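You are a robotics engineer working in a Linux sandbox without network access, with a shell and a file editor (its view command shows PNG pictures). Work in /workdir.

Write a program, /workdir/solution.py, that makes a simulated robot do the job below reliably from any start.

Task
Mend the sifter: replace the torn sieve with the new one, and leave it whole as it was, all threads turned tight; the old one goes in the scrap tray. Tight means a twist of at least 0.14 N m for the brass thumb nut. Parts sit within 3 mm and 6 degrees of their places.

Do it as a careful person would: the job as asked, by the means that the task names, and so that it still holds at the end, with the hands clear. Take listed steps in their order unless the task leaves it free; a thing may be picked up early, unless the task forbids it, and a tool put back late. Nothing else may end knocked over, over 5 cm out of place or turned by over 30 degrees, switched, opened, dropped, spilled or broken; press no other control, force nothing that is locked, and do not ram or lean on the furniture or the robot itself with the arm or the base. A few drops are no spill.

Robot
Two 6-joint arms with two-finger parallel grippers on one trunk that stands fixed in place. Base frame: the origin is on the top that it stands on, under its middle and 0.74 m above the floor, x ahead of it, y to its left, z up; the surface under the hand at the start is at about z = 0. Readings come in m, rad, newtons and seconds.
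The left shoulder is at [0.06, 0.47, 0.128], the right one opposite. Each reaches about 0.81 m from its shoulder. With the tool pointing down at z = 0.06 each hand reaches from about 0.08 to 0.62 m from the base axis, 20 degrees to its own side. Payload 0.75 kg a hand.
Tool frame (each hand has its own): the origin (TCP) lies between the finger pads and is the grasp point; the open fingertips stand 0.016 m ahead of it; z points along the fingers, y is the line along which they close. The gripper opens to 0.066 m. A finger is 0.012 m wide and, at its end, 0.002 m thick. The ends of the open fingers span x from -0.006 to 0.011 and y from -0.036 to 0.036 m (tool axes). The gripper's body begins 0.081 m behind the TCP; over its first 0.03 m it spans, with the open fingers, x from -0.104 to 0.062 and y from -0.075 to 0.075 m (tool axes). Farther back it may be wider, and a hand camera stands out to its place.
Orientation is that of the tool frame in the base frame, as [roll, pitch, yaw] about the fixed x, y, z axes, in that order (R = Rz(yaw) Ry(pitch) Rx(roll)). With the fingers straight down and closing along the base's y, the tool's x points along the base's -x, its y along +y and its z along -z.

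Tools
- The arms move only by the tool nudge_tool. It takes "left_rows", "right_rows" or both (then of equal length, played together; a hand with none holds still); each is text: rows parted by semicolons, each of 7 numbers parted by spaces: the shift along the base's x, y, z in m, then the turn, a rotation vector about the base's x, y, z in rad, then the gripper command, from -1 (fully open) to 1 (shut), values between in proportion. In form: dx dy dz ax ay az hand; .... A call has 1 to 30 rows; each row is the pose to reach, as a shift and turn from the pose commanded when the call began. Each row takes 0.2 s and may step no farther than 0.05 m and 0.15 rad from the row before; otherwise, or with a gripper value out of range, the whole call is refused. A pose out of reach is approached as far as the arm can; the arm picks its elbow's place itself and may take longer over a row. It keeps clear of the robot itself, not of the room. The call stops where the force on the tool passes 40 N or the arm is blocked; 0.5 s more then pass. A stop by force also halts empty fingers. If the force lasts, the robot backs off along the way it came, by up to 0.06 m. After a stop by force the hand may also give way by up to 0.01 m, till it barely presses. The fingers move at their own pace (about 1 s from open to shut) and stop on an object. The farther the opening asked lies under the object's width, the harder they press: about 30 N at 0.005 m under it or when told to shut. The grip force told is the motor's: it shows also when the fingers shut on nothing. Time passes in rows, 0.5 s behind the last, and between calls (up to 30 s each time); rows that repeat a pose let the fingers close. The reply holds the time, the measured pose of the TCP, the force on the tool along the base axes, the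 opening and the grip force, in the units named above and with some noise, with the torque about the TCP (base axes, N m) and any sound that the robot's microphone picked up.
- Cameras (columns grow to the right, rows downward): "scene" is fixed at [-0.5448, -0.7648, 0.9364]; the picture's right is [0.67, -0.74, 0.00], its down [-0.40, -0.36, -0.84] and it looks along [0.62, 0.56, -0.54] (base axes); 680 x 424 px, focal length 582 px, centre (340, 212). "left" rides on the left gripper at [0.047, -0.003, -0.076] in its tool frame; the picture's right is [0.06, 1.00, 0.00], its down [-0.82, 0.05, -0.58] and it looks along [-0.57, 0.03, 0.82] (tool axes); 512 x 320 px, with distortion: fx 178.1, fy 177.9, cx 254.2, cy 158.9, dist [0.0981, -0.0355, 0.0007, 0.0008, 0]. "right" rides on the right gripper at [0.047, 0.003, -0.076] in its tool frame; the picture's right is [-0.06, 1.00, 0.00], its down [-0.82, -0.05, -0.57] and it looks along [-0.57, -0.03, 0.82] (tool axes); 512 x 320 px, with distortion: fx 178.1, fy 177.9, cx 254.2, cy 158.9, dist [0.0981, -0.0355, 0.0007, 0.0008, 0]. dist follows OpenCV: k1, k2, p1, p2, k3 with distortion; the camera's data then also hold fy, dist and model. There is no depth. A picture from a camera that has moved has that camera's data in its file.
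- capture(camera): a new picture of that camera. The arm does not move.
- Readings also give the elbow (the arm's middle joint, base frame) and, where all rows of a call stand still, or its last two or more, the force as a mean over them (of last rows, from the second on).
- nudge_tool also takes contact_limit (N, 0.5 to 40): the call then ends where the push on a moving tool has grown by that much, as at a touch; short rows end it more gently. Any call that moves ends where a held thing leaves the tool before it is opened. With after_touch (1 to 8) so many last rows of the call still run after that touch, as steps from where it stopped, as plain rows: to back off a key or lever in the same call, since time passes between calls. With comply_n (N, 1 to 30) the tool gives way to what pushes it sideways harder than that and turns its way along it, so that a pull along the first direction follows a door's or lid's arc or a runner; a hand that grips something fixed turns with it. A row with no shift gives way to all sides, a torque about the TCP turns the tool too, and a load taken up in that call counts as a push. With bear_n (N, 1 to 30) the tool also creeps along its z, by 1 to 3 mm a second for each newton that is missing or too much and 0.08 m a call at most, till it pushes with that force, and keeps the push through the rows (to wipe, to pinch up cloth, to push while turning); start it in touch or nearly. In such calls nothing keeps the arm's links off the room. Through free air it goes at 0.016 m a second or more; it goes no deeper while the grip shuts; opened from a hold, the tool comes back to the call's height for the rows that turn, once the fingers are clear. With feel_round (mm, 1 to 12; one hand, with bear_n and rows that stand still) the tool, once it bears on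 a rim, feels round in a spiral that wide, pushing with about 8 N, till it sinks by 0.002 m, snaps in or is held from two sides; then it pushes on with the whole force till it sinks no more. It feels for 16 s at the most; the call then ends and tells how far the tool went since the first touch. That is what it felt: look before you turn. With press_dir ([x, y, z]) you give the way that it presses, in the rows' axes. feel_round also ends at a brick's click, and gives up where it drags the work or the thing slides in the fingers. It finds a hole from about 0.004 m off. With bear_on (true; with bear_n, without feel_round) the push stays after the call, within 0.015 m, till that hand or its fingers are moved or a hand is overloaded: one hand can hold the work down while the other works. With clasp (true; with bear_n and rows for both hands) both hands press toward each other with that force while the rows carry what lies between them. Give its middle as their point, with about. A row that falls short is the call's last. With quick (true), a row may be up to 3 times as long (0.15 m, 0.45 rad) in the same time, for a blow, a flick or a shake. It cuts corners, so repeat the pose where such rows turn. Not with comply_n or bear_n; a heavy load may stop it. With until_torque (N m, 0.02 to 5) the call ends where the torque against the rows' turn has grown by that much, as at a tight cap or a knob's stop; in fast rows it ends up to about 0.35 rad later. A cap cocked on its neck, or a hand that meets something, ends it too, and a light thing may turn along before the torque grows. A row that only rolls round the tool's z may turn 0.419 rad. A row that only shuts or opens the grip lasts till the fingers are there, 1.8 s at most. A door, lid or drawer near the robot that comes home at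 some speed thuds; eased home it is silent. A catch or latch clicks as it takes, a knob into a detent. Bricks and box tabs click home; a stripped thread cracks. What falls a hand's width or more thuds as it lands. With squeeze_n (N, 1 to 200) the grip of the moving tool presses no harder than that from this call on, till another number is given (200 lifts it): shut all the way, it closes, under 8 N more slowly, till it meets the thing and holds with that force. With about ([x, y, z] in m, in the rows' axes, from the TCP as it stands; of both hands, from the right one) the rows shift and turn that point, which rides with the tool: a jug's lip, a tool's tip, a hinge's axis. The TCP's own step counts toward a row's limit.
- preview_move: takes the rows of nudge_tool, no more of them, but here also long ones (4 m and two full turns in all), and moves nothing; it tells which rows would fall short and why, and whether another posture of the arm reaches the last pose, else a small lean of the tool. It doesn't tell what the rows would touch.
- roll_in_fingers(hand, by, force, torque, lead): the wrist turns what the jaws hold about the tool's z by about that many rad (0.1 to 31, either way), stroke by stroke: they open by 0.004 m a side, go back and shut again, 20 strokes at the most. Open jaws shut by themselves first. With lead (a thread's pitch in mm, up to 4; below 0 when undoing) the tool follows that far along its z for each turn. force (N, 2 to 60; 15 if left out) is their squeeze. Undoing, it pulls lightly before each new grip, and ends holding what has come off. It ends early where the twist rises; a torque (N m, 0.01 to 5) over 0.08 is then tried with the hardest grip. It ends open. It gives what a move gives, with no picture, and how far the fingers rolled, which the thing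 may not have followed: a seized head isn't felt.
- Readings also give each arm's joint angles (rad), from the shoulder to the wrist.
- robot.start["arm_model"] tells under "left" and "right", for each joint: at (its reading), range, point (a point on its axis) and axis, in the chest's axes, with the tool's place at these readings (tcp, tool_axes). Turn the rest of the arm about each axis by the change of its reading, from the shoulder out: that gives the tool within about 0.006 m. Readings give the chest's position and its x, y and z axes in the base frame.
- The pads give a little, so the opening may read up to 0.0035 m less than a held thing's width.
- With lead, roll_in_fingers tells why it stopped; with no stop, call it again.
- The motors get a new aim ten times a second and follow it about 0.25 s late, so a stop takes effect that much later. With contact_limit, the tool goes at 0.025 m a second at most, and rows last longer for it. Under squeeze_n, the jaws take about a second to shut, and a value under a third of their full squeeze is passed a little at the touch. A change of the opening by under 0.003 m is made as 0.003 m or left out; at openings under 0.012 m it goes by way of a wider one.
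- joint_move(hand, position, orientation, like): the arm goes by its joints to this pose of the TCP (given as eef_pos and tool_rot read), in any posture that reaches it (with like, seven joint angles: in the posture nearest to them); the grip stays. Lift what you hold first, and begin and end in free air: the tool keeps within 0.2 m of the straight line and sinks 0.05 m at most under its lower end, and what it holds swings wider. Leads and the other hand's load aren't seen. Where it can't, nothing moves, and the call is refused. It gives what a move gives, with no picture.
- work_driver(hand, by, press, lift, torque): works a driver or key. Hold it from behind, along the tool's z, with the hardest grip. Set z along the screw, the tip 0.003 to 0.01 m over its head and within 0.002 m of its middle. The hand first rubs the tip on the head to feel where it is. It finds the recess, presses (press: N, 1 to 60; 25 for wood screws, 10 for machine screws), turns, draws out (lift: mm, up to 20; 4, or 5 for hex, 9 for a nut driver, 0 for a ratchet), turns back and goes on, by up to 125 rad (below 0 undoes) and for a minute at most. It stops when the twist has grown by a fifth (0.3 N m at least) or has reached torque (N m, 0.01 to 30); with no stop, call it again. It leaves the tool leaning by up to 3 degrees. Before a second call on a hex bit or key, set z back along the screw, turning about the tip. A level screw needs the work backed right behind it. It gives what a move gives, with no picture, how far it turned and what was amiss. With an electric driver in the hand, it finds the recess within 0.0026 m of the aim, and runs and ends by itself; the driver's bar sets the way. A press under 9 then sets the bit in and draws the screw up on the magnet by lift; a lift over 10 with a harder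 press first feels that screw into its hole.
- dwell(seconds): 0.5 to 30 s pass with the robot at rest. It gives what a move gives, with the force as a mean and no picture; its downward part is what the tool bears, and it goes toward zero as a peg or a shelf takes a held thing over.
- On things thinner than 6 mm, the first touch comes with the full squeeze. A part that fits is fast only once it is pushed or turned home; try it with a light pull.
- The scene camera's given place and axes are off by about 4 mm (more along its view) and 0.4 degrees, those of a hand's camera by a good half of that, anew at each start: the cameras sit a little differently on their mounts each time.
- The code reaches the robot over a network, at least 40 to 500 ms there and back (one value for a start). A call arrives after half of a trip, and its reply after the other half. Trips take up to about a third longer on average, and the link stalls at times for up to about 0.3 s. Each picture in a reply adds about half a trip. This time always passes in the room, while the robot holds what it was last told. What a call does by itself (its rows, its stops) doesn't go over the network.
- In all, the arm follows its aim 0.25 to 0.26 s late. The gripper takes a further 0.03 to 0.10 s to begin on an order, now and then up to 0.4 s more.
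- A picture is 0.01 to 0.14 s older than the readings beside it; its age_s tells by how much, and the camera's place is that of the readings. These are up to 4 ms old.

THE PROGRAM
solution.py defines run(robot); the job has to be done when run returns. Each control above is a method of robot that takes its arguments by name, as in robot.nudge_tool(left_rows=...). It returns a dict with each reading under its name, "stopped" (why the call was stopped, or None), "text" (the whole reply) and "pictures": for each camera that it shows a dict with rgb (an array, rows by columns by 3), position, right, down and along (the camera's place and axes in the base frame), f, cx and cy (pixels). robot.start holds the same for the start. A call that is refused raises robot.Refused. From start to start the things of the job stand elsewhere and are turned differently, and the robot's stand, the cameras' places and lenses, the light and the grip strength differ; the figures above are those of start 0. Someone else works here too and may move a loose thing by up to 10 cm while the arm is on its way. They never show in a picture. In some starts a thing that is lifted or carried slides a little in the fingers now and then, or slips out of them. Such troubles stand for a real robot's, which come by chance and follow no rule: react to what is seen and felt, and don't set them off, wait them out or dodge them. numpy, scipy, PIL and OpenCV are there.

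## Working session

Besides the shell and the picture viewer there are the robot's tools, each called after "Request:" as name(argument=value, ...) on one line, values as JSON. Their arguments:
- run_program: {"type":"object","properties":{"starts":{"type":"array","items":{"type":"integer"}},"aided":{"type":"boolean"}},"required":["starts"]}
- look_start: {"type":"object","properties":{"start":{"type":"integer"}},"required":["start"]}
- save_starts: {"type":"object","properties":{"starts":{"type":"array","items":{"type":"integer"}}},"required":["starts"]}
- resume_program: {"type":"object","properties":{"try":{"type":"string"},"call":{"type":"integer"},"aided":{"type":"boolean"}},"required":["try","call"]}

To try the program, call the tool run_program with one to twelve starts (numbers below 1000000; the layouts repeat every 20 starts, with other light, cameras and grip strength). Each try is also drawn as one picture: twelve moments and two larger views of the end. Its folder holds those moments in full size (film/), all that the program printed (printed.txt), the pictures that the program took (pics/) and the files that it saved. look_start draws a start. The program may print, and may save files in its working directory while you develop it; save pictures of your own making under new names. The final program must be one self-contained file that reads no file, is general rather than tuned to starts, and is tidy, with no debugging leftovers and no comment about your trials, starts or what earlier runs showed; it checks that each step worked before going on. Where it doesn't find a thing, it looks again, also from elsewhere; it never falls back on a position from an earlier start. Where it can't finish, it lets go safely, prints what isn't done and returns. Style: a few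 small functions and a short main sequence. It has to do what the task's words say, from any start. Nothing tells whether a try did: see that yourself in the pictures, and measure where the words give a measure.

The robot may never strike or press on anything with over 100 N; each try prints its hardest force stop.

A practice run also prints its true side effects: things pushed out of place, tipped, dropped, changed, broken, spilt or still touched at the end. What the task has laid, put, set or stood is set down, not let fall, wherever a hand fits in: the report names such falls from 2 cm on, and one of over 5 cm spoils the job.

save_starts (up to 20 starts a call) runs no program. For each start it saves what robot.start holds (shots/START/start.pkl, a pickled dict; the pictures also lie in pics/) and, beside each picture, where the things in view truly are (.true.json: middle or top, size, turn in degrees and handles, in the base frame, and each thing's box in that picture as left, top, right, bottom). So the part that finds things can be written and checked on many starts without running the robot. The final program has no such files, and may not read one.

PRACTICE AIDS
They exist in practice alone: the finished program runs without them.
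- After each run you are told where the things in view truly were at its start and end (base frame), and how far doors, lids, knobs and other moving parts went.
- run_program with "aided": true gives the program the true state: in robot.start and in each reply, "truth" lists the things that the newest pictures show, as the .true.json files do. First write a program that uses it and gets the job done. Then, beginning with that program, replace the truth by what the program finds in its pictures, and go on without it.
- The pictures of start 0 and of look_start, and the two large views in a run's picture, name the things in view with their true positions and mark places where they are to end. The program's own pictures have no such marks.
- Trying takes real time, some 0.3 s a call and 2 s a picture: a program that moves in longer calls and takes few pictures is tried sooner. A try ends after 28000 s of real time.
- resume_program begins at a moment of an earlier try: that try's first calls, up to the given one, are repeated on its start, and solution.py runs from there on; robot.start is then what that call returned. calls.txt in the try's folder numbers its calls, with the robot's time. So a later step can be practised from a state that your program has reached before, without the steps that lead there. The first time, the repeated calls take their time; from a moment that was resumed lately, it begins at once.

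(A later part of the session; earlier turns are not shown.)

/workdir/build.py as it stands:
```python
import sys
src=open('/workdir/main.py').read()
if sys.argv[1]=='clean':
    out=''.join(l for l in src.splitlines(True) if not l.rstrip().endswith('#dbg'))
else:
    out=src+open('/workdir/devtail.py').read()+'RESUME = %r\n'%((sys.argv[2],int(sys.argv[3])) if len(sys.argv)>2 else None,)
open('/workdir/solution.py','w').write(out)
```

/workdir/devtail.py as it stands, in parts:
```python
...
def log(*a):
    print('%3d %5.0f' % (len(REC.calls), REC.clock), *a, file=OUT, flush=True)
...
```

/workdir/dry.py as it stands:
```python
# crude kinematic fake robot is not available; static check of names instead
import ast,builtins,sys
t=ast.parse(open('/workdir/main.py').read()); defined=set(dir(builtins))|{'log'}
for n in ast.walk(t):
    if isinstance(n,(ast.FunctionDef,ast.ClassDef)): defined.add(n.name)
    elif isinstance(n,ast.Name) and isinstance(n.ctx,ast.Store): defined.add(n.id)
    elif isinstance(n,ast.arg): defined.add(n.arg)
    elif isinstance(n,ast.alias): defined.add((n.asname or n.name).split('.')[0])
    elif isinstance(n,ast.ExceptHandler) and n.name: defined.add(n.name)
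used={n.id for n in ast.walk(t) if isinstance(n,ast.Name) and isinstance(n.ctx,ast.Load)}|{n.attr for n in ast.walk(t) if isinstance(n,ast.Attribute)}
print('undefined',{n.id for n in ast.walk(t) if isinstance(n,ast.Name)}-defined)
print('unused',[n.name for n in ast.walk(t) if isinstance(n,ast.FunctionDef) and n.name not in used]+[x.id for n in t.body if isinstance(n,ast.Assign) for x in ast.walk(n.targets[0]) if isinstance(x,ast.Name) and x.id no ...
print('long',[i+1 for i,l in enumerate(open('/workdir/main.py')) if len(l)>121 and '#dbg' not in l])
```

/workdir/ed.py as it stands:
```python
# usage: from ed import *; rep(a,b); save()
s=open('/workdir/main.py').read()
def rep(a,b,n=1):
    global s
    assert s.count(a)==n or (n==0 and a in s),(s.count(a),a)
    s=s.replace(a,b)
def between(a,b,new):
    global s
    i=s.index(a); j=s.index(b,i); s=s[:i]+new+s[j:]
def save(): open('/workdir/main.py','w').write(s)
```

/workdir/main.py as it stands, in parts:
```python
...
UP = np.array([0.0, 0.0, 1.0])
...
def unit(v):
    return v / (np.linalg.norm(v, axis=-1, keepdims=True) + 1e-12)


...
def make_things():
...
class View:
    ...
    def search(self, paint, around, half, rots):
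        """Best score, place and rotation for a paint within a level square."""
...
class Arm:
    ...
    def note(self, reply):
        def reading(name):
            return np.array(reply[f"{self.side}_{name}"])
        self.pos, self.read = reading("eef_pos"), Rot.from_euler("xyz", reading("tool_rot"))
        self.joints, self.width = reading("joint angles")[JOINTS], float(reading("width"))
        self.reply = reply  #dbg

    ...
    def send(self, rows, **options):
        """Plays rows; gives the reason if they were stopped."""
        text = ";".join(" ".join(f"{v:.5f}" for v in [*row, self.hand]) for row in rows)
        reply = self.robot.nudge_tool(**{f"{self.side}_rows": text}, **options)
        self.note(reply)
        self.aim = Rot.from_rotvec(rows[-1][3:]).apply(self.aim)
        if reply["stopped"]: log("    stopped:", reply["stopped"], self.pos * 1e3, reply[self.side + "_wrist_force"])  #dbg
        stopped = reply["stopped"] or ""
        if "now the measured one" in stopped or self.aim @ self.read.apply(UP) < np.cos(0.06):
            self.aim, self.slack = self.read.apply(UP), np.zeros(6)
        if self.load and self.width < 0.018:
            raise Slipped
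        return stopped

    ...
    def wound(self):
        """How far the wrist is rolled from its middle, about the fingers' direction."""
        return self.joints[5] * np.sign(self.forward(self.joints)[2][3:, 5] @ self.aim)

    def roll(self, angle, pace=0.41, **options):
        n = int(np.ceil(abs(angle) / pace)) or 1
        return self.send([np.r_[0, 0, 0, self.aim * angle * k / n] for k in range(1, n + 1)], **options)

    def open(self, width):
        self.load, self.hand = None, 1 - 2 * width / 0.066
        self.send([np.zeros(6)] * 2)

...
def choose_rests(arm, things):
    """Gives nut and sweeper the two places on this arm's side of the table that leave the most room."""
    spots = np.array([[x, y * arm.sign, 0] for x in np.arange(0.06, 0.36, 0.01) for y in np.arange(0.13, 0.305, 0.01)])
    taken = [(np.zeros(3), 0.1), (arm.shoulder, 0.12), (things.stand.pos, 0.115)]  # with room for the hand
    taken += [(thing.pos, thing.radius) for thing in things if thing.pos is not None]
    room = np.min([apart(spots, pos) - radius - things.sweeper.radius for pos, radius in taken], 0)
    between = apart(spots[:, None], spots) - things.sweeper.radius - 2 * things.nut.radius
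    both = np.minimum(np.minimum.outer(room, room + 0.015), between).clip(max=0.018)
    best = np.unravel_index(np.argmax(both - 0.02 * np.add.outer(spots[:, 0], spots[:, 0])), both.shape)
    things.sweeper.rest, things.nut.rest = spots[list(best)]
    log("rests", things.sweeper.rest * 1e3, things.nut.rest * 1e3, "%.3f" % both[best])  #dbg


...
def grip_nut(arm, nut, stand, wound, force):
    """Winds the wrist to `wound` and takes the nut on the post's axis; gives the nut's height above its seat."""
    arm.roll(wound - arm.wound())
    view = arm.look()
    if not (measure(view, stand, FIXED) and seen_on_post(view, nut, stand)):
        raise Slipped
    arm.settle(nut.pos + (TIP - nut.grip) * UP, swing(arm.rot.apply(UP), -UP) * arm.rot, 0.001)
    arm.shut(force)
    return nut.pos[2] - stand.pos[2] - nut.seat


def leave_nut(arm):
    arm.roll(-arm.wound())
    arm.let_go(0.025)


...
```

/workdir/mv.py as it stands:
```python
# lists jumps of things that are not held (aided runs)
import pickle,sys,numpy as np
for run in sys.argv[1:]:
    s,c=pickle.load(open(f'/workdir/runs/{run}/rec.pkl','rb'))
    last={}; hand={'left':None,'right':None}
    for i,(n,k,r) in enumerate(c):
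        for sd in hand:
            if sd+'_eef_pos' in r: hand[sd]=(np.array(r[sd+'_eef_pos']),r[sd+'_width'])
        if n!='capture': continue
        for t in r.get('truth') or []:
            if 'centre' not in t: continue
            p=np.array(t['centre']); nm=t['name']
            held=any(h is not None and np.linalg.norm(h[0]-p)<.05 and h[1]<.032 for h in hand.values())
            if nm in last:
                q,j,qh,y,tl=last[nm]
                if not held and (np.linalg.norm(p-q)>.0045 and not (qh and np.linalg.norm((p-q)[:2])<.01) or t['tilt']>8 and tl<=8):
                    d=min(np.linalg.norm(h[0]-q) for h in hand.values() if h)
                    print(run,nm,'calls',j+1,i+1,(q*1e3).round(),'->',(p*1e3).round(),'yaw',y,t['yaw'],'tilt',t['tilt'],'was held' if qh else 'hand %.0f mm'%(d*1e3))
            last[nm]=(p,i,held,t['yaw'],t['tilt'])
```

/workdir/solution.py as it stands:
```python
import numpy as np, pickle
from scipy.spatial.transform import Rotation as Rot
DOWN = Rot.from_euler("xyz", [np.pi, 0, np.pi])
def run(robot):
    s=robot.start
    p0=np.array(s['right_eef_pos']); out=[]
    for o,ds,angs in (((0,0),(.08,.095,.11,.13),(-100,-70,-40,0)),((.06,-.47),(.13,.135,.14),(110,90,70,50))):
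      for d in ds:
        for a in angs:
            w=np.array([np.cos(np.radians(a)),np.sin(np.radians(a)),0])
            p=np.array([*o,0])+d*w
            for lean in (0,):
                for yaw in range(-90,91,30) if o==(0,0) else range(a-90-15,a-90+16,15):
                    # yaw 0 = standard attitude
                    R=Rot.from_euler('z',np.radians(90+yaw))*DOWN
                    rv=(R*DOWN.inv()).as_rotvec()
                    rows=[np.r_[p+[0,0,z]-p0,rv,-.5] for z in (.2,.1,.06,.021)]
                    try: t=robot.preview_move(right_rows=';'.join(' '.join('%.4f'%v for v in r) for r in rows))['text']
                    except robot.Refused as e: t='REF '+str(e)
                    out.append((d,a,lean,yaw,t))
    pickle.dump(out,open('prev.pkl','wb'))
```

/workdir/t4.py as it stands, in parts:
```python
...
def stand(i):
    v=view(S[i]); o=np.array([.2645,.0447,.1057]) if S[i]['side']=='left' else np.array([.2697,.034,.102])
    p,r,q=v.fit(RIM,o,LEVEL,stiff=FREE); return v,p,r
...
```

View /workdir/tmp/b.png

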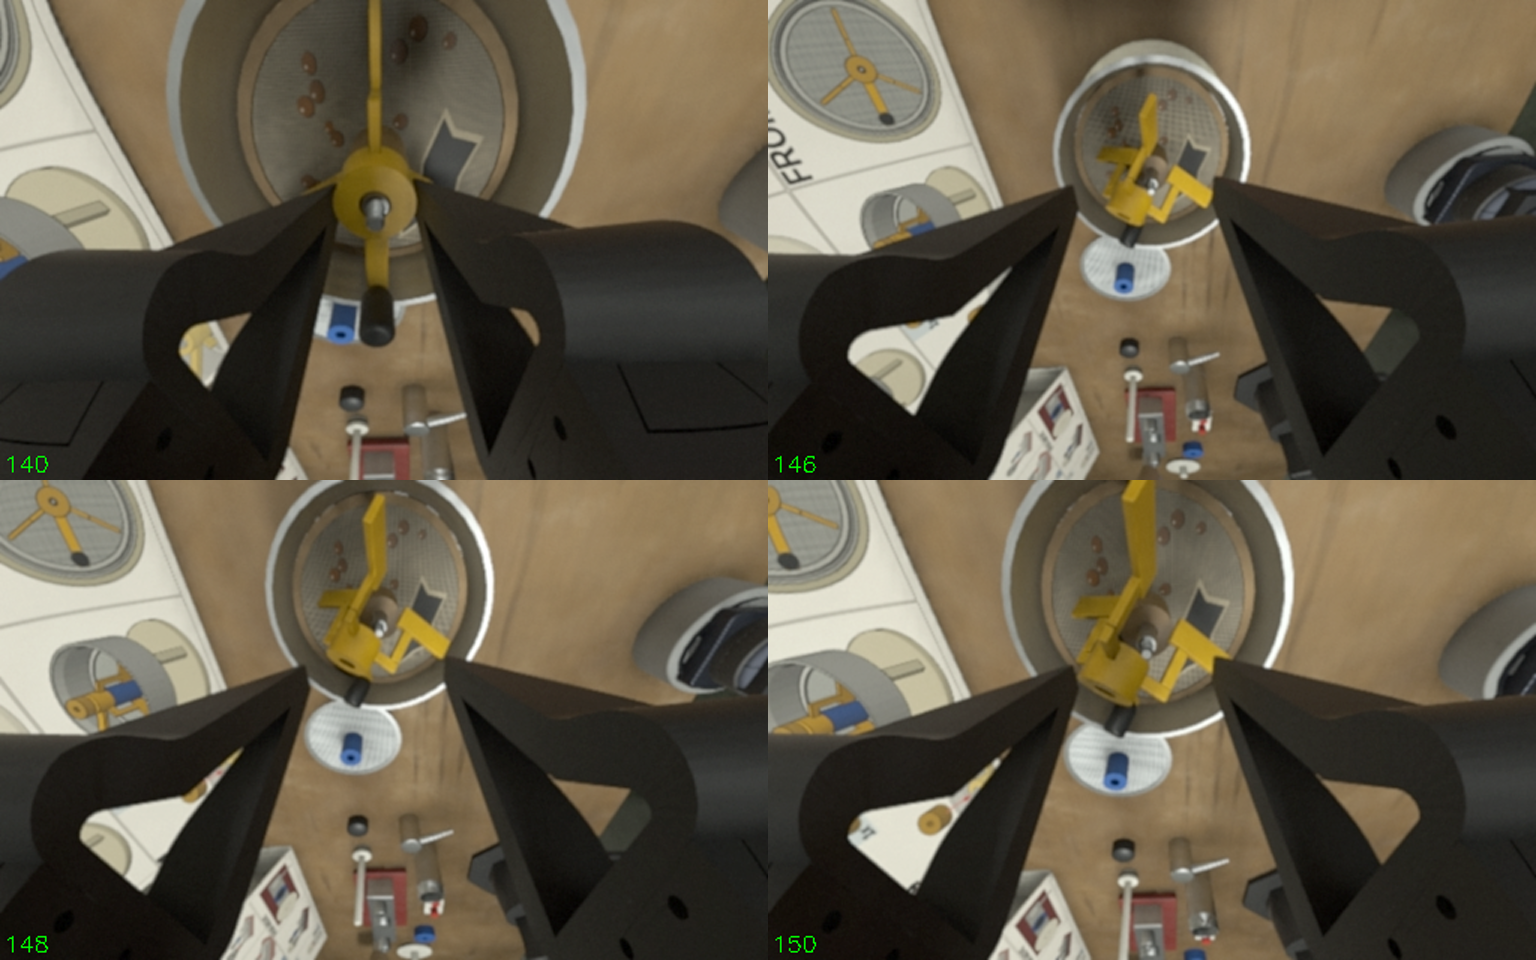

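View /workdir/tmp/a.png

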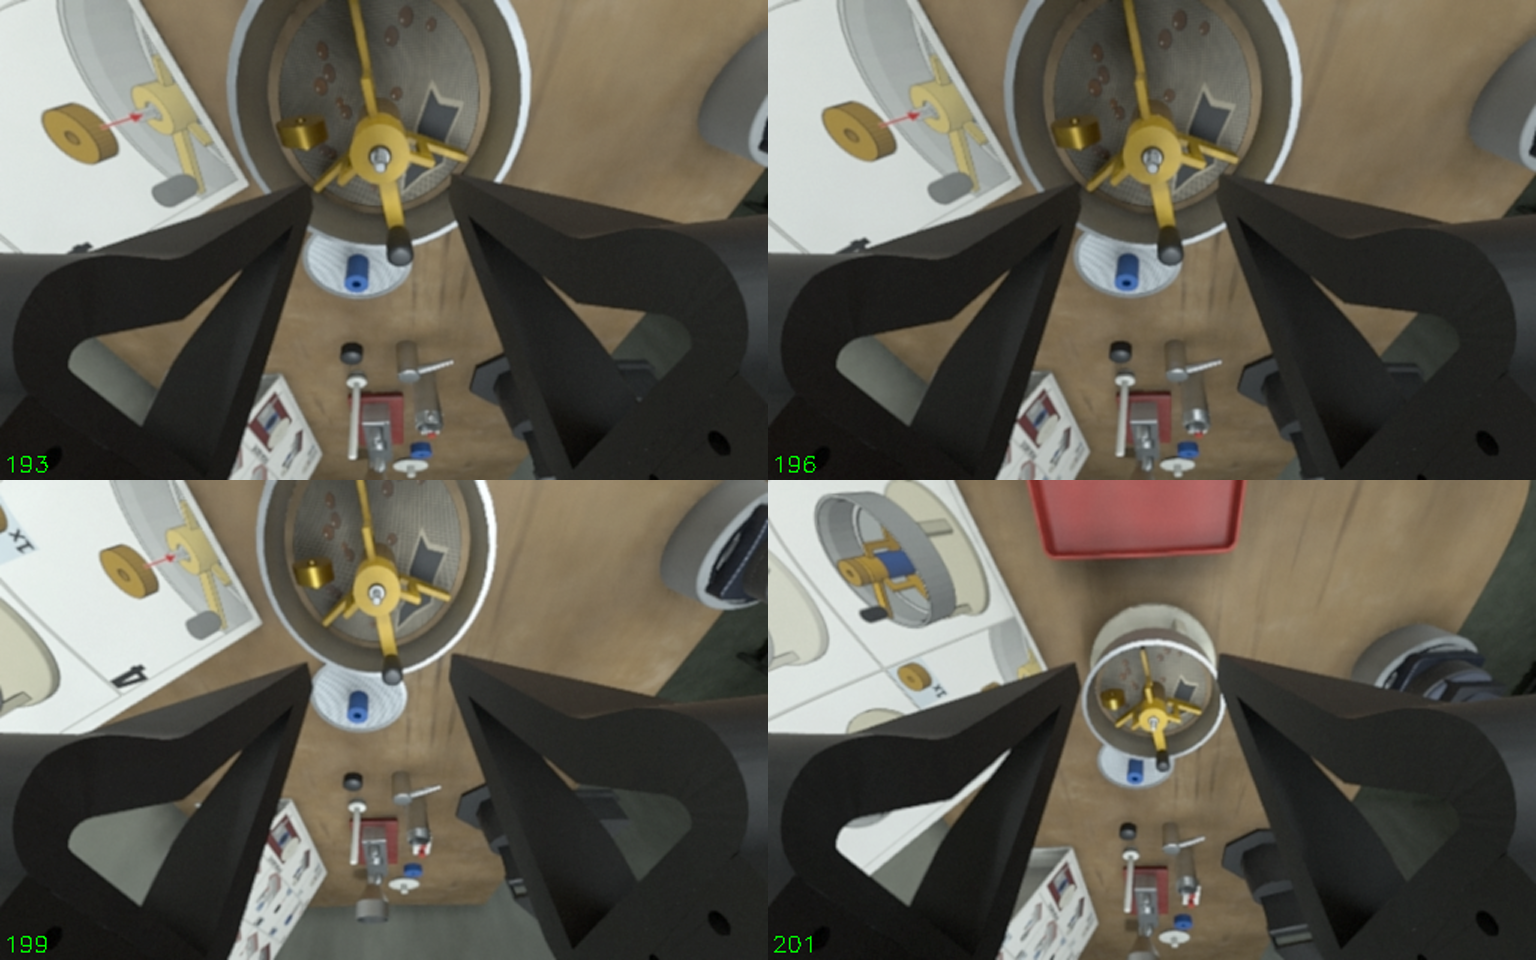

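```bash
cd /workdir && python3 - <<'E'
from ed import *
rep('''        reply = self.robot.nudge_tool(**{f"{self.side}_rows": text}, **options)
        self.note(reply)
''','''        sag = self.aim - self.read.apply(UP)
        reply = self.robot.nudge_tool(**{f"{self.side}_rows": text}, **options)
        self.note(reply)
''')
rep('''self.aim, self.slack = self.read.apply(UP), np.zeros(6)''','''self.aim, self.slack = unit(self.read.apply(UP) + sag), np.zeros(6)''')
rep('''    def open(self, width):''','''    def wind(self, to):
        """Rolls the open hand to a wrist angle. A wobble shows how far `aim` was off, and corrects it."""
        before, angle = self.read.apply(UP), to - self.wound()
        self.roll(angle)
        wobble = self.read.apply(UP) - before
        log("  wobble", wobble * 1e3, "%.1f" % angle)  #dbg
        if abs(angle) > 1.5 and np.linalg.norm(wobble) > 0.017:
            self.aim = unit(self.aim + (wobble - np.cross(self.aim, wobble) / np.tan(angle / 2)) / 2)

    def open(self, width):''')
rep("    arm.roll(wound - arm.wound())\n","    arm.wind(wound)\n")
rep("    arm.roll(-arm.wound())\n","    arm.wind(0)\n")
rep("np.arange(0.13, 0.305, 0.01)","np.arange(0.13, 0.245, 0.01)")
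save()
E
python3 - <<'E'
import sys; sys.path.insert(0,'/workdir')
import main as M, numpy as np
M.log=print; np.set_printoptions(precision=0,suppress=True)
class A: pass
for sx in (.265,.315):
  for sy in (-.06,-.01,.04,.09):
    a=A(); a.sign=1 if sy>.005 else -1; a.shoulder=np.array([.06,.47*a.sign,.128])
    t=M.make_things(); t.stand.pos=np.array([sx,sy,.1]); t.new.pos=np.array([sx-.01,sy+.18,.04])
    if a.sign<0: t.tray.pos=np.array([sx+.005,sy-.22,.03])
    print(sx,sy,end=' '); M.choose_rests(a,t)
E
python3 dry.py | head; python3 build.py dev
```

```text
0.265 -0.06 rests [  60. -240.    0.] [ 100. -140.    0.] 0.018
0.265 -0.01 rests [  60. -230.    0.] [ 100. -130.    0.] 0.017
0.265 0.04 rests [ 60. 240.   0.] [110. 140.   0.] 0.018
0.265 0.09 rests [ 60. 240.   0.] [ 90. 140.   0.] 0.014
0.315 -0.06 rests [  60. -230.    0.] [ 110. -130.    0.] 0.018
0.315 -0.01 rests [  60. -230.    0.] [ 110. -130.    0.] 0.018
0.315 0.04 rests [ 60. 230.   0.] [110. 130.   0.] 0.018
0.315 0.09 rests [ 60. 230.   0.] [110. 130.   0.] 0.018
undefined set()
unused ['run', '__init__', '__init__']
long [131, 137, 144, 389, 449, 469, 562, 646]
```

```bash
cd /workdir && python3 - <<'E'
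from ed import *
rep('''    best = np.unravel_index(np.argmax(both - 0.02 * np.add.outer(spots[:, 0], spots[:, 0])), both.shape)
''','''    liking = np.add.outer(-spots[:, 0], 4 * np.abs(spots[:, 1]) - spots[:, 0])  # both near, the nut outermost
    best = np.unravel_index(np.argmax(both + 0.02 * liking), both.shape)
''')
save()
E
cat > t17.py <<'E'
import main as M, numpy as np
M.log=print; np.set_printoptions(precision=0,suppress=True)
class A: pass
for sx in (.265,.315):
  for sy in (-.06,-.01,.04,.09):
    a=A(); a.sign=1 if sy>.005 else -1; a.shoulder=np.array([.06,.47*a.sign,.128])
    t=M.make_things(); t.stand.pos=np.array([sx,sy,.1]); t.new.pos=np.array([sx-.01,sy+.18,.04])
    if a.sign<0: t.tray.pos=np.array([sx+.005,sy-.22,.03])
    print(sx,sy,end=' '); M.choose_rests(a,t)
E
python3 t17.py; python3 build.py dev; cp main.py main_020.py
```

```text
0.265 -0.06 rests [  60. -240.    0.] [ 100. -140.    0.] 0.018
0.265 -0.01 rests [  60. -230.    0.] [ 100. -130.    0.] 0.017
0.265 0.04 rests [110. 150.   0.] [ 60. 240.   0.] 0.013
0.265 0.09 rests [ 70. 160.   0.] [130. 240.   0.] 0.010
0.315 -0.06 rests [ 120. -140.    0.] [  60. -240.    0.] 0.018
0.315 -0.01 rests [ 120. -140.    0.] [  60. -240.    0.] 0.018
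0.315 0.04 rests [120. 140.   0.] [ 60. 240.   0.] 0.018
0.315 0.09 rests [120. 140.   0.] [ 60. 240.   0.] 0.018
```

```bash
cd /workdir && python3 - <<'E'
from ed import *
rep("(np.zeros(3), 0.1), (arm.shoulder, 0.12), (things.stand.pos, 0.115)]","(np.zeros(3), 0.085), (arm.shoulder, 0.12), (things.stand.pos, 0.105)]")
rep(".clip(max=0.018)",".clip(max=0.014)")
save()
E
python3 t17.py; python3 build.py dev; cp main.py main_020.py
```

```text
0.265 -0.06 rests [  90. -140.    0.] [  60. -240.    0.] 0.014
0.265 -0.01 rests [  80. -140.    0.] [  60. -240.    0.] 0.012
0.265 0.04 rests [ 90. 140.   0.] [ 60. 240.   0.] 0.014
0.265 0.09 rests [ 90. 140.   0.] [ 60. 240.   0.] 0.014
0.315 -0.06 rests [  90. -140.    0.] [  60. -240.    0.] 0.014
0.315 -0.01 rests [  90. -140.    0.] [  60. -240.    0.] 0.014
0.315 0.04 rests [ 90. 140.   0.] [ 60. 240.   0.] 0.014
0.315 0.09 rests [ 90. 140.   0.] [ 60. 240.   0.] 0.014
```

Request:
run_program(starts=[12,15,18,19,20,21,22,23,24,25,26,27], aided=true)

```text
start 12: the program ran to its end; ended at 685 s after 476 calls; force stops 0; side effects: none; picture: runs/020_start12/film.png
truly, at the start (base frame, m): new sieve middle [0.346, 0.169, 0.02], turned -83.0 degrees; yellow sweeper middle [0.315, -0.008, 0.104], turned -90.0 degrees; brass thumb nut middle [0.315, -0.01, 0.132], turned -90.0 degrees; torn sieve middle [0.315, -0.01, 0.084], turned -90.0 degrees; scrap tray top [0.32, -0.23, 0.004], turned -90.0 degrees; sifter stand middle [0.315, -0.01, 0.068], turned -90.0 degrees; scrap tray middle [0.32, -0.23, 0.015], turned -90.0 degrees; leaflet middle [0.572, -0.131, 0.133], turned -80.0 degrees; filling nozzle middle [0.261, 0.354, 0.025], turned -65.0 degrees; black push cap middle [0.375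, 0.365, 0.011], turned -90.0 degrees
truly, at the end (base frame, m): new sieve middle [0.315, -0.01, 0.084], turned -78.0 degrees; yellow sweeper middle [0.315, -0.008, 0.104], turned -91.0 degrees; brass thumb nut middle [0.315, -0.01, 0.132], turned 29.0 degrees; torn sieve middle [0.321, -0.227, 0.024], turned -89.0 degrees; scrap tray top [0.32, -0.23, 0.004], turned -90.0 degrees; filling nozzle middle [0.261, 0.354, 0.025], turned -65.0 degrees; pump barrel middle [0.255, 0.45, 0.043], turned -90.0 degrees; scrap tray middle [0.32, -0.23, 0.015], turned -90.0 degrees; black push cap middle [0.375, 0.365, 0.011], turned -90.0 degrees; white piston middle [0.375, 0.45, 0.059], turned -90.0 degrees; sifter stand middle [0.315, -0.01, 0.068], turned -90.0 degrees

start 15: the program ran to its end; ended at 689 s after 416 calls; force stops 0; side effects: none; picture: runs/020_start15/film.png
truly, at the start (base frame, m): new sieve middle [0.213, 0.149, 0.02], turned -39.0 degrees; yellow sweeper middle [0.265, -0.058, 0.104], turned -90.0 degrees; brass thumb nut middle [0.265, -0.06, 0.132], turned -90.0 degrees; torn sieve middle [0.265, -0.06, 0.084], turned -90.0 degrees; scrap tray top [0.27, -0.28, 0.004], turned -90.0 degrees; white piston middle [0.325, 0.4, 0.059], turned -90.0 degrees; leaflet middle [0.554, 0.59, 0.133], turned -90.0 degrees; scrap tray middle [0.27, -0.28, 0.015], turned -90.0 degrees; sifter stand middle [0.265, -0.06, 0.068], turned -90.0 degrees; filler base middle [0.295, 0.59, 0.035], turned -90.0 degrees; pump barrel middle [0.205, 0.4, 0.043], turned -90.0 degrees; black push cap middle [0.325, 0.315, 0.011], turned -90.0 degrees; leaflet middle [0.537, -0.179, 0.133], turned -82.0 degrees; filling nozzle middle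 [0.211, 0.304, 0.025], turned -65.0 degrees; cream hopper middle [0.315, 0.8, 0.06], turned -90.0 degrees
truly, at the end (base frame, m): new sieve middle [0.265, -0.06, 0.084], turned -22.0 degrees; yellow sweeper middle [0.265, -0.058, 0.104], turned -91.0 degrees; brass thumb nut middle [0.265, -0.06, 0.132], turned 24.0 degrees; torn sieve middle [0.268, -0.278, 0.024], turned -90.0 degrees; scrap tray top [0.27, -0.28, 0.004], turned -90.0 degrees; filling nozzle middle [0.211, 0.304, 0.025], turned -65.0 degrees; pump barrel middle [0.205, 0.4, 0.043], turned -90.0 degrees; black push cap middle [0.325, 0.315, 0.011], turned -90.0 degrees; scrap tray middle [0.27, -0.28, 0.015], turned -90.0 degrees; sifter stand middle [0.265, -0.06, 0.068], turned -90.0 degrees; filler base middle [0.295, 0.59, 0.035], turned -90.0 degrees; leaflet middle [0.537, -0.179, 0.133], turned -82.0 degrees

start 18: the program ran to its end; ended at 796 s after 437 calls; force stops 0; side effects: none; picture: runs/020_start18/film.png
truly, at the start (base frame, m): new sieve middle [0.336, 0.184, 0.02], turned -160.0 degrees; yellow sweeper middle [0.315, -0.008, 0.104], turned -90.0 degrees; brass thumb nut middle [0.315, -0.01, 0.132], turned -90.0 degrees; torn sieve middle [0.315, -0.01, 0.084], turned -90.0 degrees; scrap tray top [0.32, -0.23, 0.004], turned -90.0 degrees; scrap tray middle [0.32, -0.23, 0.015], turned -90.0 degrees; sifter stand middle [0.315, -0.01, 0.068], turned -90.0 degrees; filling nozzle middle [0.261, 0.354, 0.025], turned -65.0 degrees; leaflet middle [0.564, 0.04, 0.133], turned -88.0 degrees; black push cap middle [0.375, 0.365, 0.011], turned -90.0 degrees; pump barrel middle [0.255, 0.45, 0.043], turned -90.0 degrees; white piston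 middle [0.375, 0.45, 0.059], turned -90.0 degrees
truly, at the end (base frame, m): new sieve middle [0.315, -0.01, 0.084], turned -154.0 degrees; yellow sweeper middle [0.315, -0.008, 0.104], turned -90.0 degrees; brass thumb nut middle [0.315, -0.01, 0.132], turned 32.0 degrees; torn sieve middle [0.321, -0.229, 0.024], turned -91.0 degrees; scrap tray top [0.32, -0.23, 0.004], turned -90.0 degrees; filling nozzle middle [0.261, 0.354, 0.025], turned -65.0 degrees; pump barrel middle [0.255, 0.45, 0.043], turned -90.0 degrees; scrap tray middle [0.32, -0.23, 0.015], turned -90.0 degrees; black push cap middle [0.375, 0.365, 0.011], turned -90.0 degrees; white piston middle [0.375, 0.45, 0.059], turned -90.0 degrees; sifter stand middle [0.315, -0.01, 0.068], turned -90.0 degrees

start 19: the program ran to its end; ended at 311 s after 216 calls; force stops 0; side effects: none; picture: runs/020_start19/film.png
truly, at the start (base frame, m): new sieve middle [0.316, 0.192, 0.02], turned -12.0 degrees; yellow sweeper middle [0.265, -0.008, 0.104], turned -90.0 degrees; brass thumb nut middle [0.265, -0.01, 0.132], turned -90.0 degrees; torn sieve middle [0.265, -0.01, 0.084], turned -90.0 degrees; scrap tray top [0.27, -0.23, 0.004], turned -90.0 degrees; sifter stand middle [0.265, -0.01, 0.068], turned -90.0 degrees; scrap tray middle [0.27, -0.23, 0.015], turned -90.0 degrees; leaflet middle [0.546, -0.107, 0.133], turned -82.0 degrees; filling nozzle middle [0.211, 0.354, 0.025], turned -65.0 degrees; black push cap middle [0.325, 0.365, 0.011], turned -90.0 degrees; pump barrel middle [0.205, 0.45, 0.043], turned -90.0 degrees; white piston middle [0.325, 0.45, 0.059], turned -90.0 degrees
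truly, at the end (base frame, m): new sieve middle [0.388, 0.184, 0.02], turned -11.0 degrees; yellow sweeper middle [0.271, 0.002, 0.126], turned -56.0 degrees; brass thumb nut middle [0.055, -0.229, 0.007], turned 20.0 degrees; torn sieve middle [0.265, -0.01, 0.084], turned -90.0 degrees; scrap tray top [0.27, -0.23, 0.004], turned -90.0 degrees; filling nozzle middle [0.211, 0.354, 0.025], turned -65.0 degrees; pump barrel middle [0.205, 0.45, 0.043], turned -90.0 degrees; scrap tray middle [0.27, -0.23, 0.015], turned -90.0 degrees; black push cap middle [0.325, 0.365, 0.011], turned -90.0 degrees; white piston middle [0.325, 0.45, 0.059], turned -90.0 degrees; sifter stand middle [0.265, -0.01, 0.068], turned -90.0 degrees; leaflet middle [0.546, -0.107, 0.133], turned -82.0 degrees
Stopped: the sweeper was not found
Not done: the thumb nut is not back on the post and tight
Not done: the sweeper is not back on the new sieve
Not done: the torn sieve is not in the scrap tray
Not done: the new sieve is not in the sifter

start 20: the program ran to its end; ended at 582 s after 430 calls; force stops 0; side effects: none; picture: runs/020_start20/film.png
truly, at the start (base frame, m): new sieve middle [0.241, 0.305, 0.02], turned 139.0 degrees; yellow sweeper middle [0.315, 0.092, 0.104], turned -90.0 degrees; brass thumb nut middle [0.315, 0.09, 0.132], turned -90.0 degrees; torn sieve middle [0.315, 0.09, 0.084], turned -90.0 degrees; scrap tray top [0.32, -0.13, 0.004], turned -90.0 degrees; filling nozzle middle [0.261, 0.454, 0.025], turned -65.0 degrees; sifter stand middle [0.315, 0.09, 0.068], turned -90.0 degrees; black push cap middle [0.375, 0.465, 0.011], turned -90.0 degrees; pump barrel middle [0.255, 0.55, 0.043], turned -90.0 degrees; white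 piston middle [0.375, 0.55, 0.059], turned -90.0 degrees; leaflet middle [0.533, 0.085, 0.133], turned -90.0 degrees; gift box left inner wall middle [0.195, -0.761, 0.001], turned to 0.0 degrees (shut 90.0, open 0.0)
truly, at the end (base frame, m): new sieve middle [0.315, 0.09, 0.084], turned 139.0 degrees; yellow sweeper middle [0.315, 0.092, 0.104], turned -90.0 degrees; brass thumb nut middle [0.315, 0.09, 0.132], turned -2.0 degrees; torn sieve middle [0.325, -0.132, 0.024], turned -91.0 degrees; scrap tray top [0.32, -0.13, 0.004], turned -90.0 degrees; filling nozzle middle [0.261, 0.454, 0.025], turned -65.0 degrees; scrap tray middle [0.32, -0.13, 0.015], turned -90.0 degrees; sifter stand middle [0.315, 0.09, 0.068], turned -90.0 degrees; pump barrel middle [0.255, 0.55, 0.043], turned -90.0 degrees; black push cap middle [0.375, 0.465, 0.011], turned -90.0 degrees; white piston middle [0.375, 0.55, 0.059], turned -90.0 degrees
truly, parts that move: gift box left inner wall turns from 90 (shut) to 0 (open) degrees: 0 at the start, 0 to 0 on the way, 0 at the end

start 21: the program ran to its end; ended at 595 s after 418 calls; force stops 0; side effects: none; picture: runs/020_start21/film.png
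truly, at the start (base frame, m): new sieve middle [0.295, 0.126, 0.02], turned -94.0 degrees; yellow sweeper middle [0.265, -0.058, 0.104], turned -90.0 degrees; brass thumb nut middle [0.265, -0.06, 0.132], turned -90.0 degrees; torn sieve middle [0.265, -0.06, 0.084], turned -90.0 degrees; scrap tray top [0.27, -0.28, 0.004], turned -90.0 degrees; white piston middle [0.325, 0.4, 0.059], turned -90.0 degrees; pump barrel middle [0.205, 0.4, 0.043], turned -90.0 degrees; scrap tray middle [0.27, -0.28, 0.015], turned -90.0 degrees; filler base middle [0.295, 0.59, 0.035], turned -90.0 degrees; filling nozzle middle [0.211, 0.304, 0.025], turned -65.0 degrees; sifter stand middle [0.265, -0.06, 0.068], turned -90.0 degrees; black push cap middle [0.325, 0.315, 0.011], turned -90.0 degrees; valve holder middle [0.18, 0.59, 0.009], turned -90.0 degrees; leaflet middle [0.554, 0.59, 0.133], turned -90.0 degrees; cream hopper middle [0.315, 0.8, 0.06], turned -90.0 degrees; leaflet middle [0.529, 0.029, 0.133], turned -76.0 degrees
truly, at the end (base frame, m): new sieve middle [0.266, -0.06, 0.084], turned -96.0 degrees; yellow sweeper middle [0.265, -0.058, 0.104], turned -90.0 degrees; brass thumb nut middle [0.265, -0.06, 0.132], turned -38.0 degrees; torn sieve middle [0.272, -0.275, 0.024], turned -90.0 degrees; scrap tray top [0.27, -0.28, 0.004], turned -90.0 degrees; filling nozzle middle [0.211, 0.304, 0.025], turned -65.0 degrees; scrap tray middle [0.27, -0.28, 0.015], turned -90.0 degrees; white piston middle [0.325, 0.4, 0.059], turned -90.0 degrees; black push cap middle [0.325, 0.315, 0.011], turned -90.0 degrees; sifter stand middle [0.265, -0.06, 0.068], turned -90.0 degrees

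start 22: the program ran to its end; ended at 225 s after 143 calls; force stops 0; side effects: none; picture: runs/020_start22/film.png
truly, at the start (base frame, m): new sieve middle [0.265, 0.253, 0.02], turned 15.0 degrees; yellow sweeper middle [0.315, 0.042, 0.104], turned -90.0 degrees; brass thumb nut middle [0.315, 0.04, 0.132], turned -90.0 degrees; torn sieve middle [0.315, 0.04, 0.084], turned -90.0 degrees; scrap tray top [0.32, -0.18, 0.004], turned -90.0 degrees; sifter stand middle [0.315, 0.04, 0.068], turned -90.0 degrees; scrap tray middle [0.32, -0.18, 0.015], turned -90.0 degrees; filling nozzle middle [0.261, 0.404, 0.025], turned -65.0 degrees; black push cap middle [0.375, 0.415, 0.011], turned -90.0 degrees; leaflet middle [0.608, -0.05, 0.133], turned -90.0 degrees; pump barrel middle [0.255, 0.5, 0.043], turned -90.0 degrees; white piston middle [0.375, 0.5, 0.059], turned -90.0 degrees
truly, at the end (base frame, m): new sieve middle [0.265, 0.253, 0.02], turned 15.0 degrees; yellow sweeper middle [0.315, 0.042, 0.104], turned -81.0 degrees; brass thumb nut middle [0.323, 0.087, 0.075], turned 101.0 degrees; torn sieve middle [0.315, 0.04, 0.084], turned -90.0 degrees; scrap tray top [0.32, -0.18, 0.004], turned -90.0 degrees; filling nozzle middle [0.261, 0.404, 0.025], turned -65.0 degrees; pump barrel middle [0.255, 0.5, 0.043], turned -90.0 degrees; scrap tray middle [0.32, -0.18, 0.015], turned -90.0 degrees; black push cap middle [0.375, 0.415, 0.011], turned -90.0 degrees; white piston middle [0.375, 0.5, 0.059], turned -90.0 degrees; sifter stand middle [0.315, 0.04, 0.068], turned -90.0 degrees
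Stopped: the thumb nut was not found
Not done: the thumb nut is not back on the post and tight
Not done: the sweeper is not back on the new sieve
Not done: the torn sieve is not in the scrap tray
Not done: the new sieve is not in the sifter

start 23: the program ran to its end; ended at 744 s after 458 calls; force stops 0; side effects: none; picture: runs/020_start23/film.png
truly, at the start (base frame, m): new sieve middle [0.408, 0.204, 0.02], turned -111.0 degrees; yellow sweeper middle [0.315, -0.008, 0.104], turned -90.0 degrees; brass thumb nut middle [0.315, -0.01, 0.132], turned -90.0 degrees; torn sieve middle [0.315, -0.01, 0.084], turned -90.0 degrees; scrap tray top [0.32, -0.23, 0.004], turned -90.0 degrees; sifter stand middle [0.315, -0.01, 0.068], turned -90.0 degrees; scrap tray middle [0.32, -0.23, 0.015], turned -90.0 degrees; leaflet middle [0.595, -0.142, 0.133], turned -96.0 degrees; filling nozzle middle [0.261, 0.354, 0.025], turned -65.0 degrees; black push cap middle [0.375, 0.365, 0.011], turned -90.0 degrees; pump barrel middle [0.255, 0.45, 0.043], turned -90.0 degrees
truly, at the end (base frame, m): new sieve middle [0.315, -0.01, 0.084], turned -111.0 degrees; yellow sweeper middle [0.315, -0.009, 0.104], turned -92.0 degrees; brass thumb nut middle [0.315, -0.01, 0.132], turned -42.0 degrees; torn sieve middle [0.323, -0.233, 0.024], turned -91.0 degrees; scrap tray top [0.32, -0.23, 0.004], turned -90.0 degrees; filling nozzle middle [0.261, 0.354, 0.025], turned -65.0 degrees; scrap tray middle [0.32, -0.23, 0.015], turned -90.0 degrees; black push cap middle [0.375, 0.365, 0.011], turned -90.0 degrees; white piston middle [0.375, 0.45, 0.059], turned -90.0 degrees; sifter stand middle [0.315, -0.01, 0.068], turned -90.0 degrees

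start 24: the program ran to its end; ended at 630 s after 429 calls; force stops 0; side effects: none; picture: runs/020_start24/film.png
truly, at the start (base frame, m): new sieve middle [0.208, 0.228, 0.02], turned 10.0 degrees; yellow sweeper middle [0.315, 0.042, 0.104], turned -90.0 degrees; brass thumb nut middle [0.315, 0.04, 0.132], turned -90.0 degrees; torn sieve middle [0.315, 0.04, 0.084], turned -90.0 degrees; scrap tray top [0.32, -0.18, 0.004], turned -90.0 degrees; sifter stand middle [0.315, 0.04, 0.068], turned -90.0 degrees; scrap tray middle [0.32, -0.18, 0.015], turned -90.0 degrees; filling nozzle middle [0.261, 0.404, 0.025], turned -65.0 degrees; black push cap middle [0.375, 0.415, 0.011], turned -90.0 degrees; leaflet middle [0.568, 0.025, 0.133], turned -85.0 degrees; pump barrel middle [0.255, 0.5, 0.043], turned -90.0 degrees; white piston middle [0.375, 0.5, 0.059], turned -90.0 degrees
truly, at the end (base frame, m): new sieve middle [0.315, 0.04, 0.084], turned 10.0 degrees; yellow sweeper middle [0.315, 0.041, 0.104], turned -90.0 degrees; brass thumb nut middle [0.315, 0.04, 0.132], turned 68.0 degrees; torn sieve middle [0.321, -0.175, 0.024], turned -92.0 degrees; scrap tray top [0.32, -0.18, 0.004], turned -90.0 degrees; filling nozzle middle [0.261, 0.404, 0.025], turned -65.0 degrees; pump barrel middle [0.255, 0.5, 0.043], turned -90.0 degrees; scrap tray middle [0.32, -0.18, 0.015], turned -90.0 degrees; black push cap middle [0.375, 0.415, 0.011], turned -90.0 degrees; white piston middle [0.375, 0.5, 0.059], turned -90.0 degrees; sifter stand middle [0.315, 0.04, 0.068], turned -90.0 degrees

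start 25: the program ran to its end; ended at 633 s after 452 calls; force stops 0; side effects: none; picture: runs/020_start25/film.png
truly, at the start (base frame, m): new sieve middle [0.289, 0.226, 0.02], turned 2.0 degrees; yellow sweeper middle [0.315, -0.008, 0.104], turned -90.0 degrees; brass thumb nut middle [0.315, -0.01, 0.132], turned -90.0 degrees; torn sieve middle [0.315, -0.01, 0.084], turned -90.0 degrees; scrap tray top [0.32, -0.23, 0.004], turned -90.0 degrees; sifter stand middle [0.315, -0.01, 0.068], turned -90.0 degrees; scrap tray middle [0.32, -0.23, 0.015], turned -90.0 degrees; filling nozzle middle [0.261, 0.354, 0.025], turned -65.0 degrees; black push cap middle [0.375, 0.365, 0.011], turned -90.0 degrees; leaflet middle [0.613, 0.047, 0.133], turned -87.0 degrees; pump barrel middle [0.255, 0.45, 0.043], turned -90.0 degrees; white piston middle [0.375, 0.45, 0.059], turned -90.0 degrees
truly, at the end (base frame, m): new sieve middle [0.315, -0.01, 0.084], turned 18.0 degrees; yellow sweeper middle [0.315, -0.008, 0.104], turned -90.0 degrees; brass thumb nut middle [0.315, -0.01, 0.132], turned -126.0 degrees; torn sieve middle [0.324, -0.227, 0.024], turned -90.0 degrees; scrap tray top [0.32, -0.23, 0.004], turned -90.0 degrees; filling nozzle middle [0.261, 0.354, 0.025], turned -65.0 degrees; scrap tray middle [0.32, -0.23, 0.015], turned -90.0 degrees; black push cap middle [0.375, 0.365, 0.011], turned -90.0 degrees; white piston middle [0.375, 0.45, 0.059], turned -90.0 degrees; sifter stand middle [0.315, -0.01, 0.068], turned -90.0 degrees

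start 26: the program ran to its end; ended at 564 s after 447 calls; force stops 0; side effects: none; picture: runs/020_start26/film.png
truly, at the start (base frame, m): new sieve middle [0.238, 0.199, 0.02], turned 140.0 degrees; yellow sweeper middle [0.265, -0.008, 0.104], turned -90.0 degrees; brass thumb nut middle [0.265, -0.01, 0.132], turned -90.0 degrees; torn sieve middle [0.265, -0.01, 0.084], turned -90.0 degrees; scrap tray top [0.27, -0.23, 0.004], turned -90.0 degrees; sifter stand middle [0.265, -0.01, 0.068], turned -90.0 degrees; scrap tray middle [0.27, -0.23, 0.015], turned -90.0 degrees; leaflet middle [0.547, -0.085, 0.133], turned -81.0 degrees; filling nozzle middle [0.211, 0.354, 0.025], turned -65.0 degrees; black push cap middle [0.325, 0.365, 0.011], turned -90.0 degrees; pump barrel middle [0.205, 0.45, 0.043], turned -90.0 degrees; white piston middle [0.325, 0.45, 0.059], turned -90.0 degrees
truly, at the end (base frame, m): new sieve middle [0.264, -0.01, 0.084], turned 142.0 degrees; yellow sweeper middle [0.265, -0.008, 0.104], turned -90.0 degrees; brass thumb nut middle [0.265, -0.01, 0.132], turned 22.0 degrees; torn sieve middle [0.271, -0.229, 0.024], turned -90.0 degrees; scrap tray top [0.27, -0.23, 0.004], turned -90.0 degrees; filling nozzle middle [0.211, 0.354, 0.025], turned -65.0 degrees; pump barrel middle [0.205, 0.45, 0.043], turned -90.0 degrees; black push cap middle [0.325, 0.365, 0.011], turned -90.0 degrees; scrap tray middle [0.27, -0.23, 0.015], turned -90.0 degrees; white piston middle [0.325, 0.45, 0.059], turned -90.0 degrees; sifter stand middle [0.265, -0.01, 0.068], turned -90.0 degrees; filler base middle [0.295, 0.64, 0.035], turned -90.0 degrees

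start 27: the program ran to its end; ended at 557 s after 420 calls; force stops 0; side effects: none; picture: runs/020_start27/film.png
truly, at the start (base frame, m): new sieve middle [0.29, 0.154, 0.02], turned 47.0 degrees; yellow sweeper middle [0.315, -0.058, 0.104], turned -90.0 degrees; brass thumb nut middle [0.315, -0.06, 0.132], turned -90.0 degrees; torn sieve middle [0.315, -0.06, 0.084], turned -90.0 degrees; scrap tray top [0.32, -0.28, 0.004], turned -90.0 degrees; sifter stand middle [0.315, -0.06, 0.068], turned -90.0 degrees; scrap tray middle [0.32, -0.28, 0.015], turned -90.0 degrees; leaflet middle [0.557, 0.008, 0.133], turned -85.0 degrees; filling nozzle middle [0.261, 0.304, 0.025], turned -65.0 degrees; black push cap middle [0.375, 0.315, 0.011], turned -90.0 degrees; pump barrel middle [0.255, 0.4, 0.043], turned -90.0 degrees; white piston middle [0.375, 0.4, 0.059], turned -90.0 degrees
truly, at the end (base frame, m): new sieve middle [0.315, -0.06, 0.084], turned 48.0 degrees; yellow sweeper middle [0.315, -0.059, 0.104], turned -90.0 degrees; brass thumb nut middle [0.315, -0.06, 0.132], turned 84.0 degrees; torn sieve middle [0.316, -0.277, 0.024], turned -89.0 degrees; scrap tray top [0.32, -0.28, 0.004], turned -90.0 degrees; filling nozzle middle [0.261, 0.304, 0.025], turned -65.0 degrees; pump barrel middle [0.255, 0.4, 0.043], turned -90.0 degrees; scrap tray middle [0.32, -0.28, 0.015], turned -90.0 degrees; black push cap middle [0.375, 0.315, 0.011], turned -90.0 degrees; sifter stand middle [0.315, -0.06, 0.068], turned -90.0 degrees; valve holder middle [0.23, 0.59, 0.009], turned -90.0 degrees; filler base middle [0.345, 0.59, 0.035], turned -90.0 degrees
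```

```bash
cd /workdir && cat > sl.py <<'E'
# slips of runs: what, where, what calls before
import pickle,sys,glob,numpy as np,re
for pat in sys.argv[1:]:
  for f in sorted(glob.glob(f'/workdir/runs/{pat}*/out.txt')):
    L=open(f).read().split('\n'); run=f.split('/')[-2]
    for i,l in enumerate(L):
        if 'SLIPPED' in l:
            pk=[x for x in L[:i] if ' pick ' in x][-1:]; st=[x for x in L[:i] if 'stopped' in x][-1:]
            T=[x for x in L[i:] if ' T ' in x][:1]
            key={'thumb':'nut','sweeper':'sweeper','new':'new','torn':'torn'}[l.split()[3]]
            m=T and re.search(key+r' (\[.*?\] \S+ \S+)',T[0])
            print(run,re.sub(' +',' ',l),'|',re.sub(' +',' ',pk[0][:4]+pk[0][-26:]) if pk else '','|',st and re.search(r'row \d+',st[0]).group(0),'| then',m and m.group(1))
E
python3 sl.py 017 020; python3 mv.py $(cd runs; ls -d 020*) | grep -v "leaflet\|was held" | cut -c1-150; grep -h wobble runs/020_start12/out.txt | cut -c1-60 | head -30
```

```text
017_start11 326 546 SLIPPED thumb nut [ 131.2 -346.3 49.2] | 318 [ 131.25 -346.66 19.92] | row 5 | then [132, -354, 7] 8.0 0
017_start11 339 564 SLIPPED thumb nut [ 131.3 -346.6 46.5] | 330 [ 132.02 -347.25 20.7 ] | row 5 | then [132, -354, 7] 8.0 0
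017_start11 350 580 SLIPPED thumb nut [ 131.3 -347.7 46.4] | 343 [ 132. -347.32 20.62] | row 5 | then [132, -354, 7] 8.0 0
017_start11 365 600 SLIPPED thumb nut [ 132.2 -347.1 47.5] | 354 [ 132.43 -347.5 20.94] | row 5 | then [132, -354, 7] 8.0 0
017_start11 376 616 SLIPPED thumb nut [ 132.1 -347.8 47.9] | 369 [ 132.26 -347.14 20.69] | row 5 | then [132, -354, 7] 8.0 0
017_start11 388 634 SLIPPED thumb nut [ 131.9 -347.5 47.3] | 380 [ 132.25 -347.38 20.71] | row 5 | then [132, -354, 7] 8.0 0
017_start11 400 651 SLIPPED thumb nut [ 131.7 -347.1 47.9] | 392 [ 132.04 -347.42 20.29] | row 5 | then []
017_start12 143 225 SLIPPED thumb nut [315.6 -7.5 199.7] | 131 ght [314.87 -8.69 150.75] | row 4 | then [315, -10, 138] 23.0 0
017_start14 142 210 SLIPPED sweeper [319.1 -60.3 221.5] | 132 ght [317.88 -63.54 131.06] | row 5 | then [326, -55, 126] -90.0 50
017_start5 226 336 SLIPPED new sieve [ 288.1 228.1 125.8] | 220 [ 287.82 225.3 37.6 ] | row 7 | then [288, 230, 20] 6.0 0
017_start6 188 262 SLIPPED torn sieve [ 261. 0.7 146.1] | 180 ght [261.25 -3.01 101.26] | row 12 | then [265, -10, 84] -96.0 0
020_start19 172 238 SLIPPED sweeper [270.1 -15.8 239.7] | 164 ght [267.29 -19.21 133.4 ] | row 6 | then [271, 2, 126] -56.0 88
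020_start22 109 176 SLIPPED thumb nut [ 214.9 119. 199.1] |  99 [ 314.5 33.31 151.7 ] | row 5 | then [323, 87, 75] 101.0 0
020_start19 new sieve calls 18 20 [316. 192.  20.] -> [375. 185.  20.] yaw -12.0 -11.0 tilt 0 hand 58 mm
020_start19 new sieve calls 20 23 [375. 185.  20.] -> [388. 184.  20.] yaw -11.0 -11.0 tilt 0 hand 387 mm
020_start23 brass thumb nut calls 323 325 [  56. -244.    7.] -> [ 102. -308.    7.] yaw 19.0 12.0 tilt 0 hand 80 mm
020_start23 brass thumb nut calls 325 328 [ 102. -308.    7.] -> [ 112. -322.    7.] yaw 12.0 12.0 tilt 0 hand 264 mm
 48    74   wobble [ 2.12  4.68 -0.12] 3.1
 62    95   wobble [-0.2   1.75 -0.01] 5.2
 71   111   wobble [-0.36  0.94 -0.01] 5.2
 82   128   wobble [ 1.71  3.73 -0.04] 5.2
 89   142   wobble [ 1.83  3.72 -0.04] 5.2
101   161   wobble [-1.75 -3.68  0.09] 5.2
111   177   wobble [-1.82 -2.88  0.08] 5.2
117   188   wobble [-0.04  0.73  0.  ] 5.2
125   203   wobble [-2.06  2.08 -0.01] 5.2
133   216   wobble [-4.05  2.25 -0.05] 2.6
393   536   wobble [ 1.08  2.33 -0.04] -2.1
401   550   wobble [ 2.52 -3.99  0.03] -5.2
411   568   wobble [ 4.18 -6.79  0.14] -5.2
418   581   wobble [ 3.1   5.62 -0.07] -5.2
423   592   wobble [ 3.33  6.64 -0.09] -5.2
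432   607   wobble [ 0.85 -3.04  0.07] -5.2
438   624   wobble [ 4.32  6.76 -0.03] -5.2
448   642   wobble [ 4.23  7.99 -0.02] -5.2
457   656   wobble [-9.35 -4.78  0.18] -1.9
469   672   wobble [-3.    3.82 -0.03] 2.2
```

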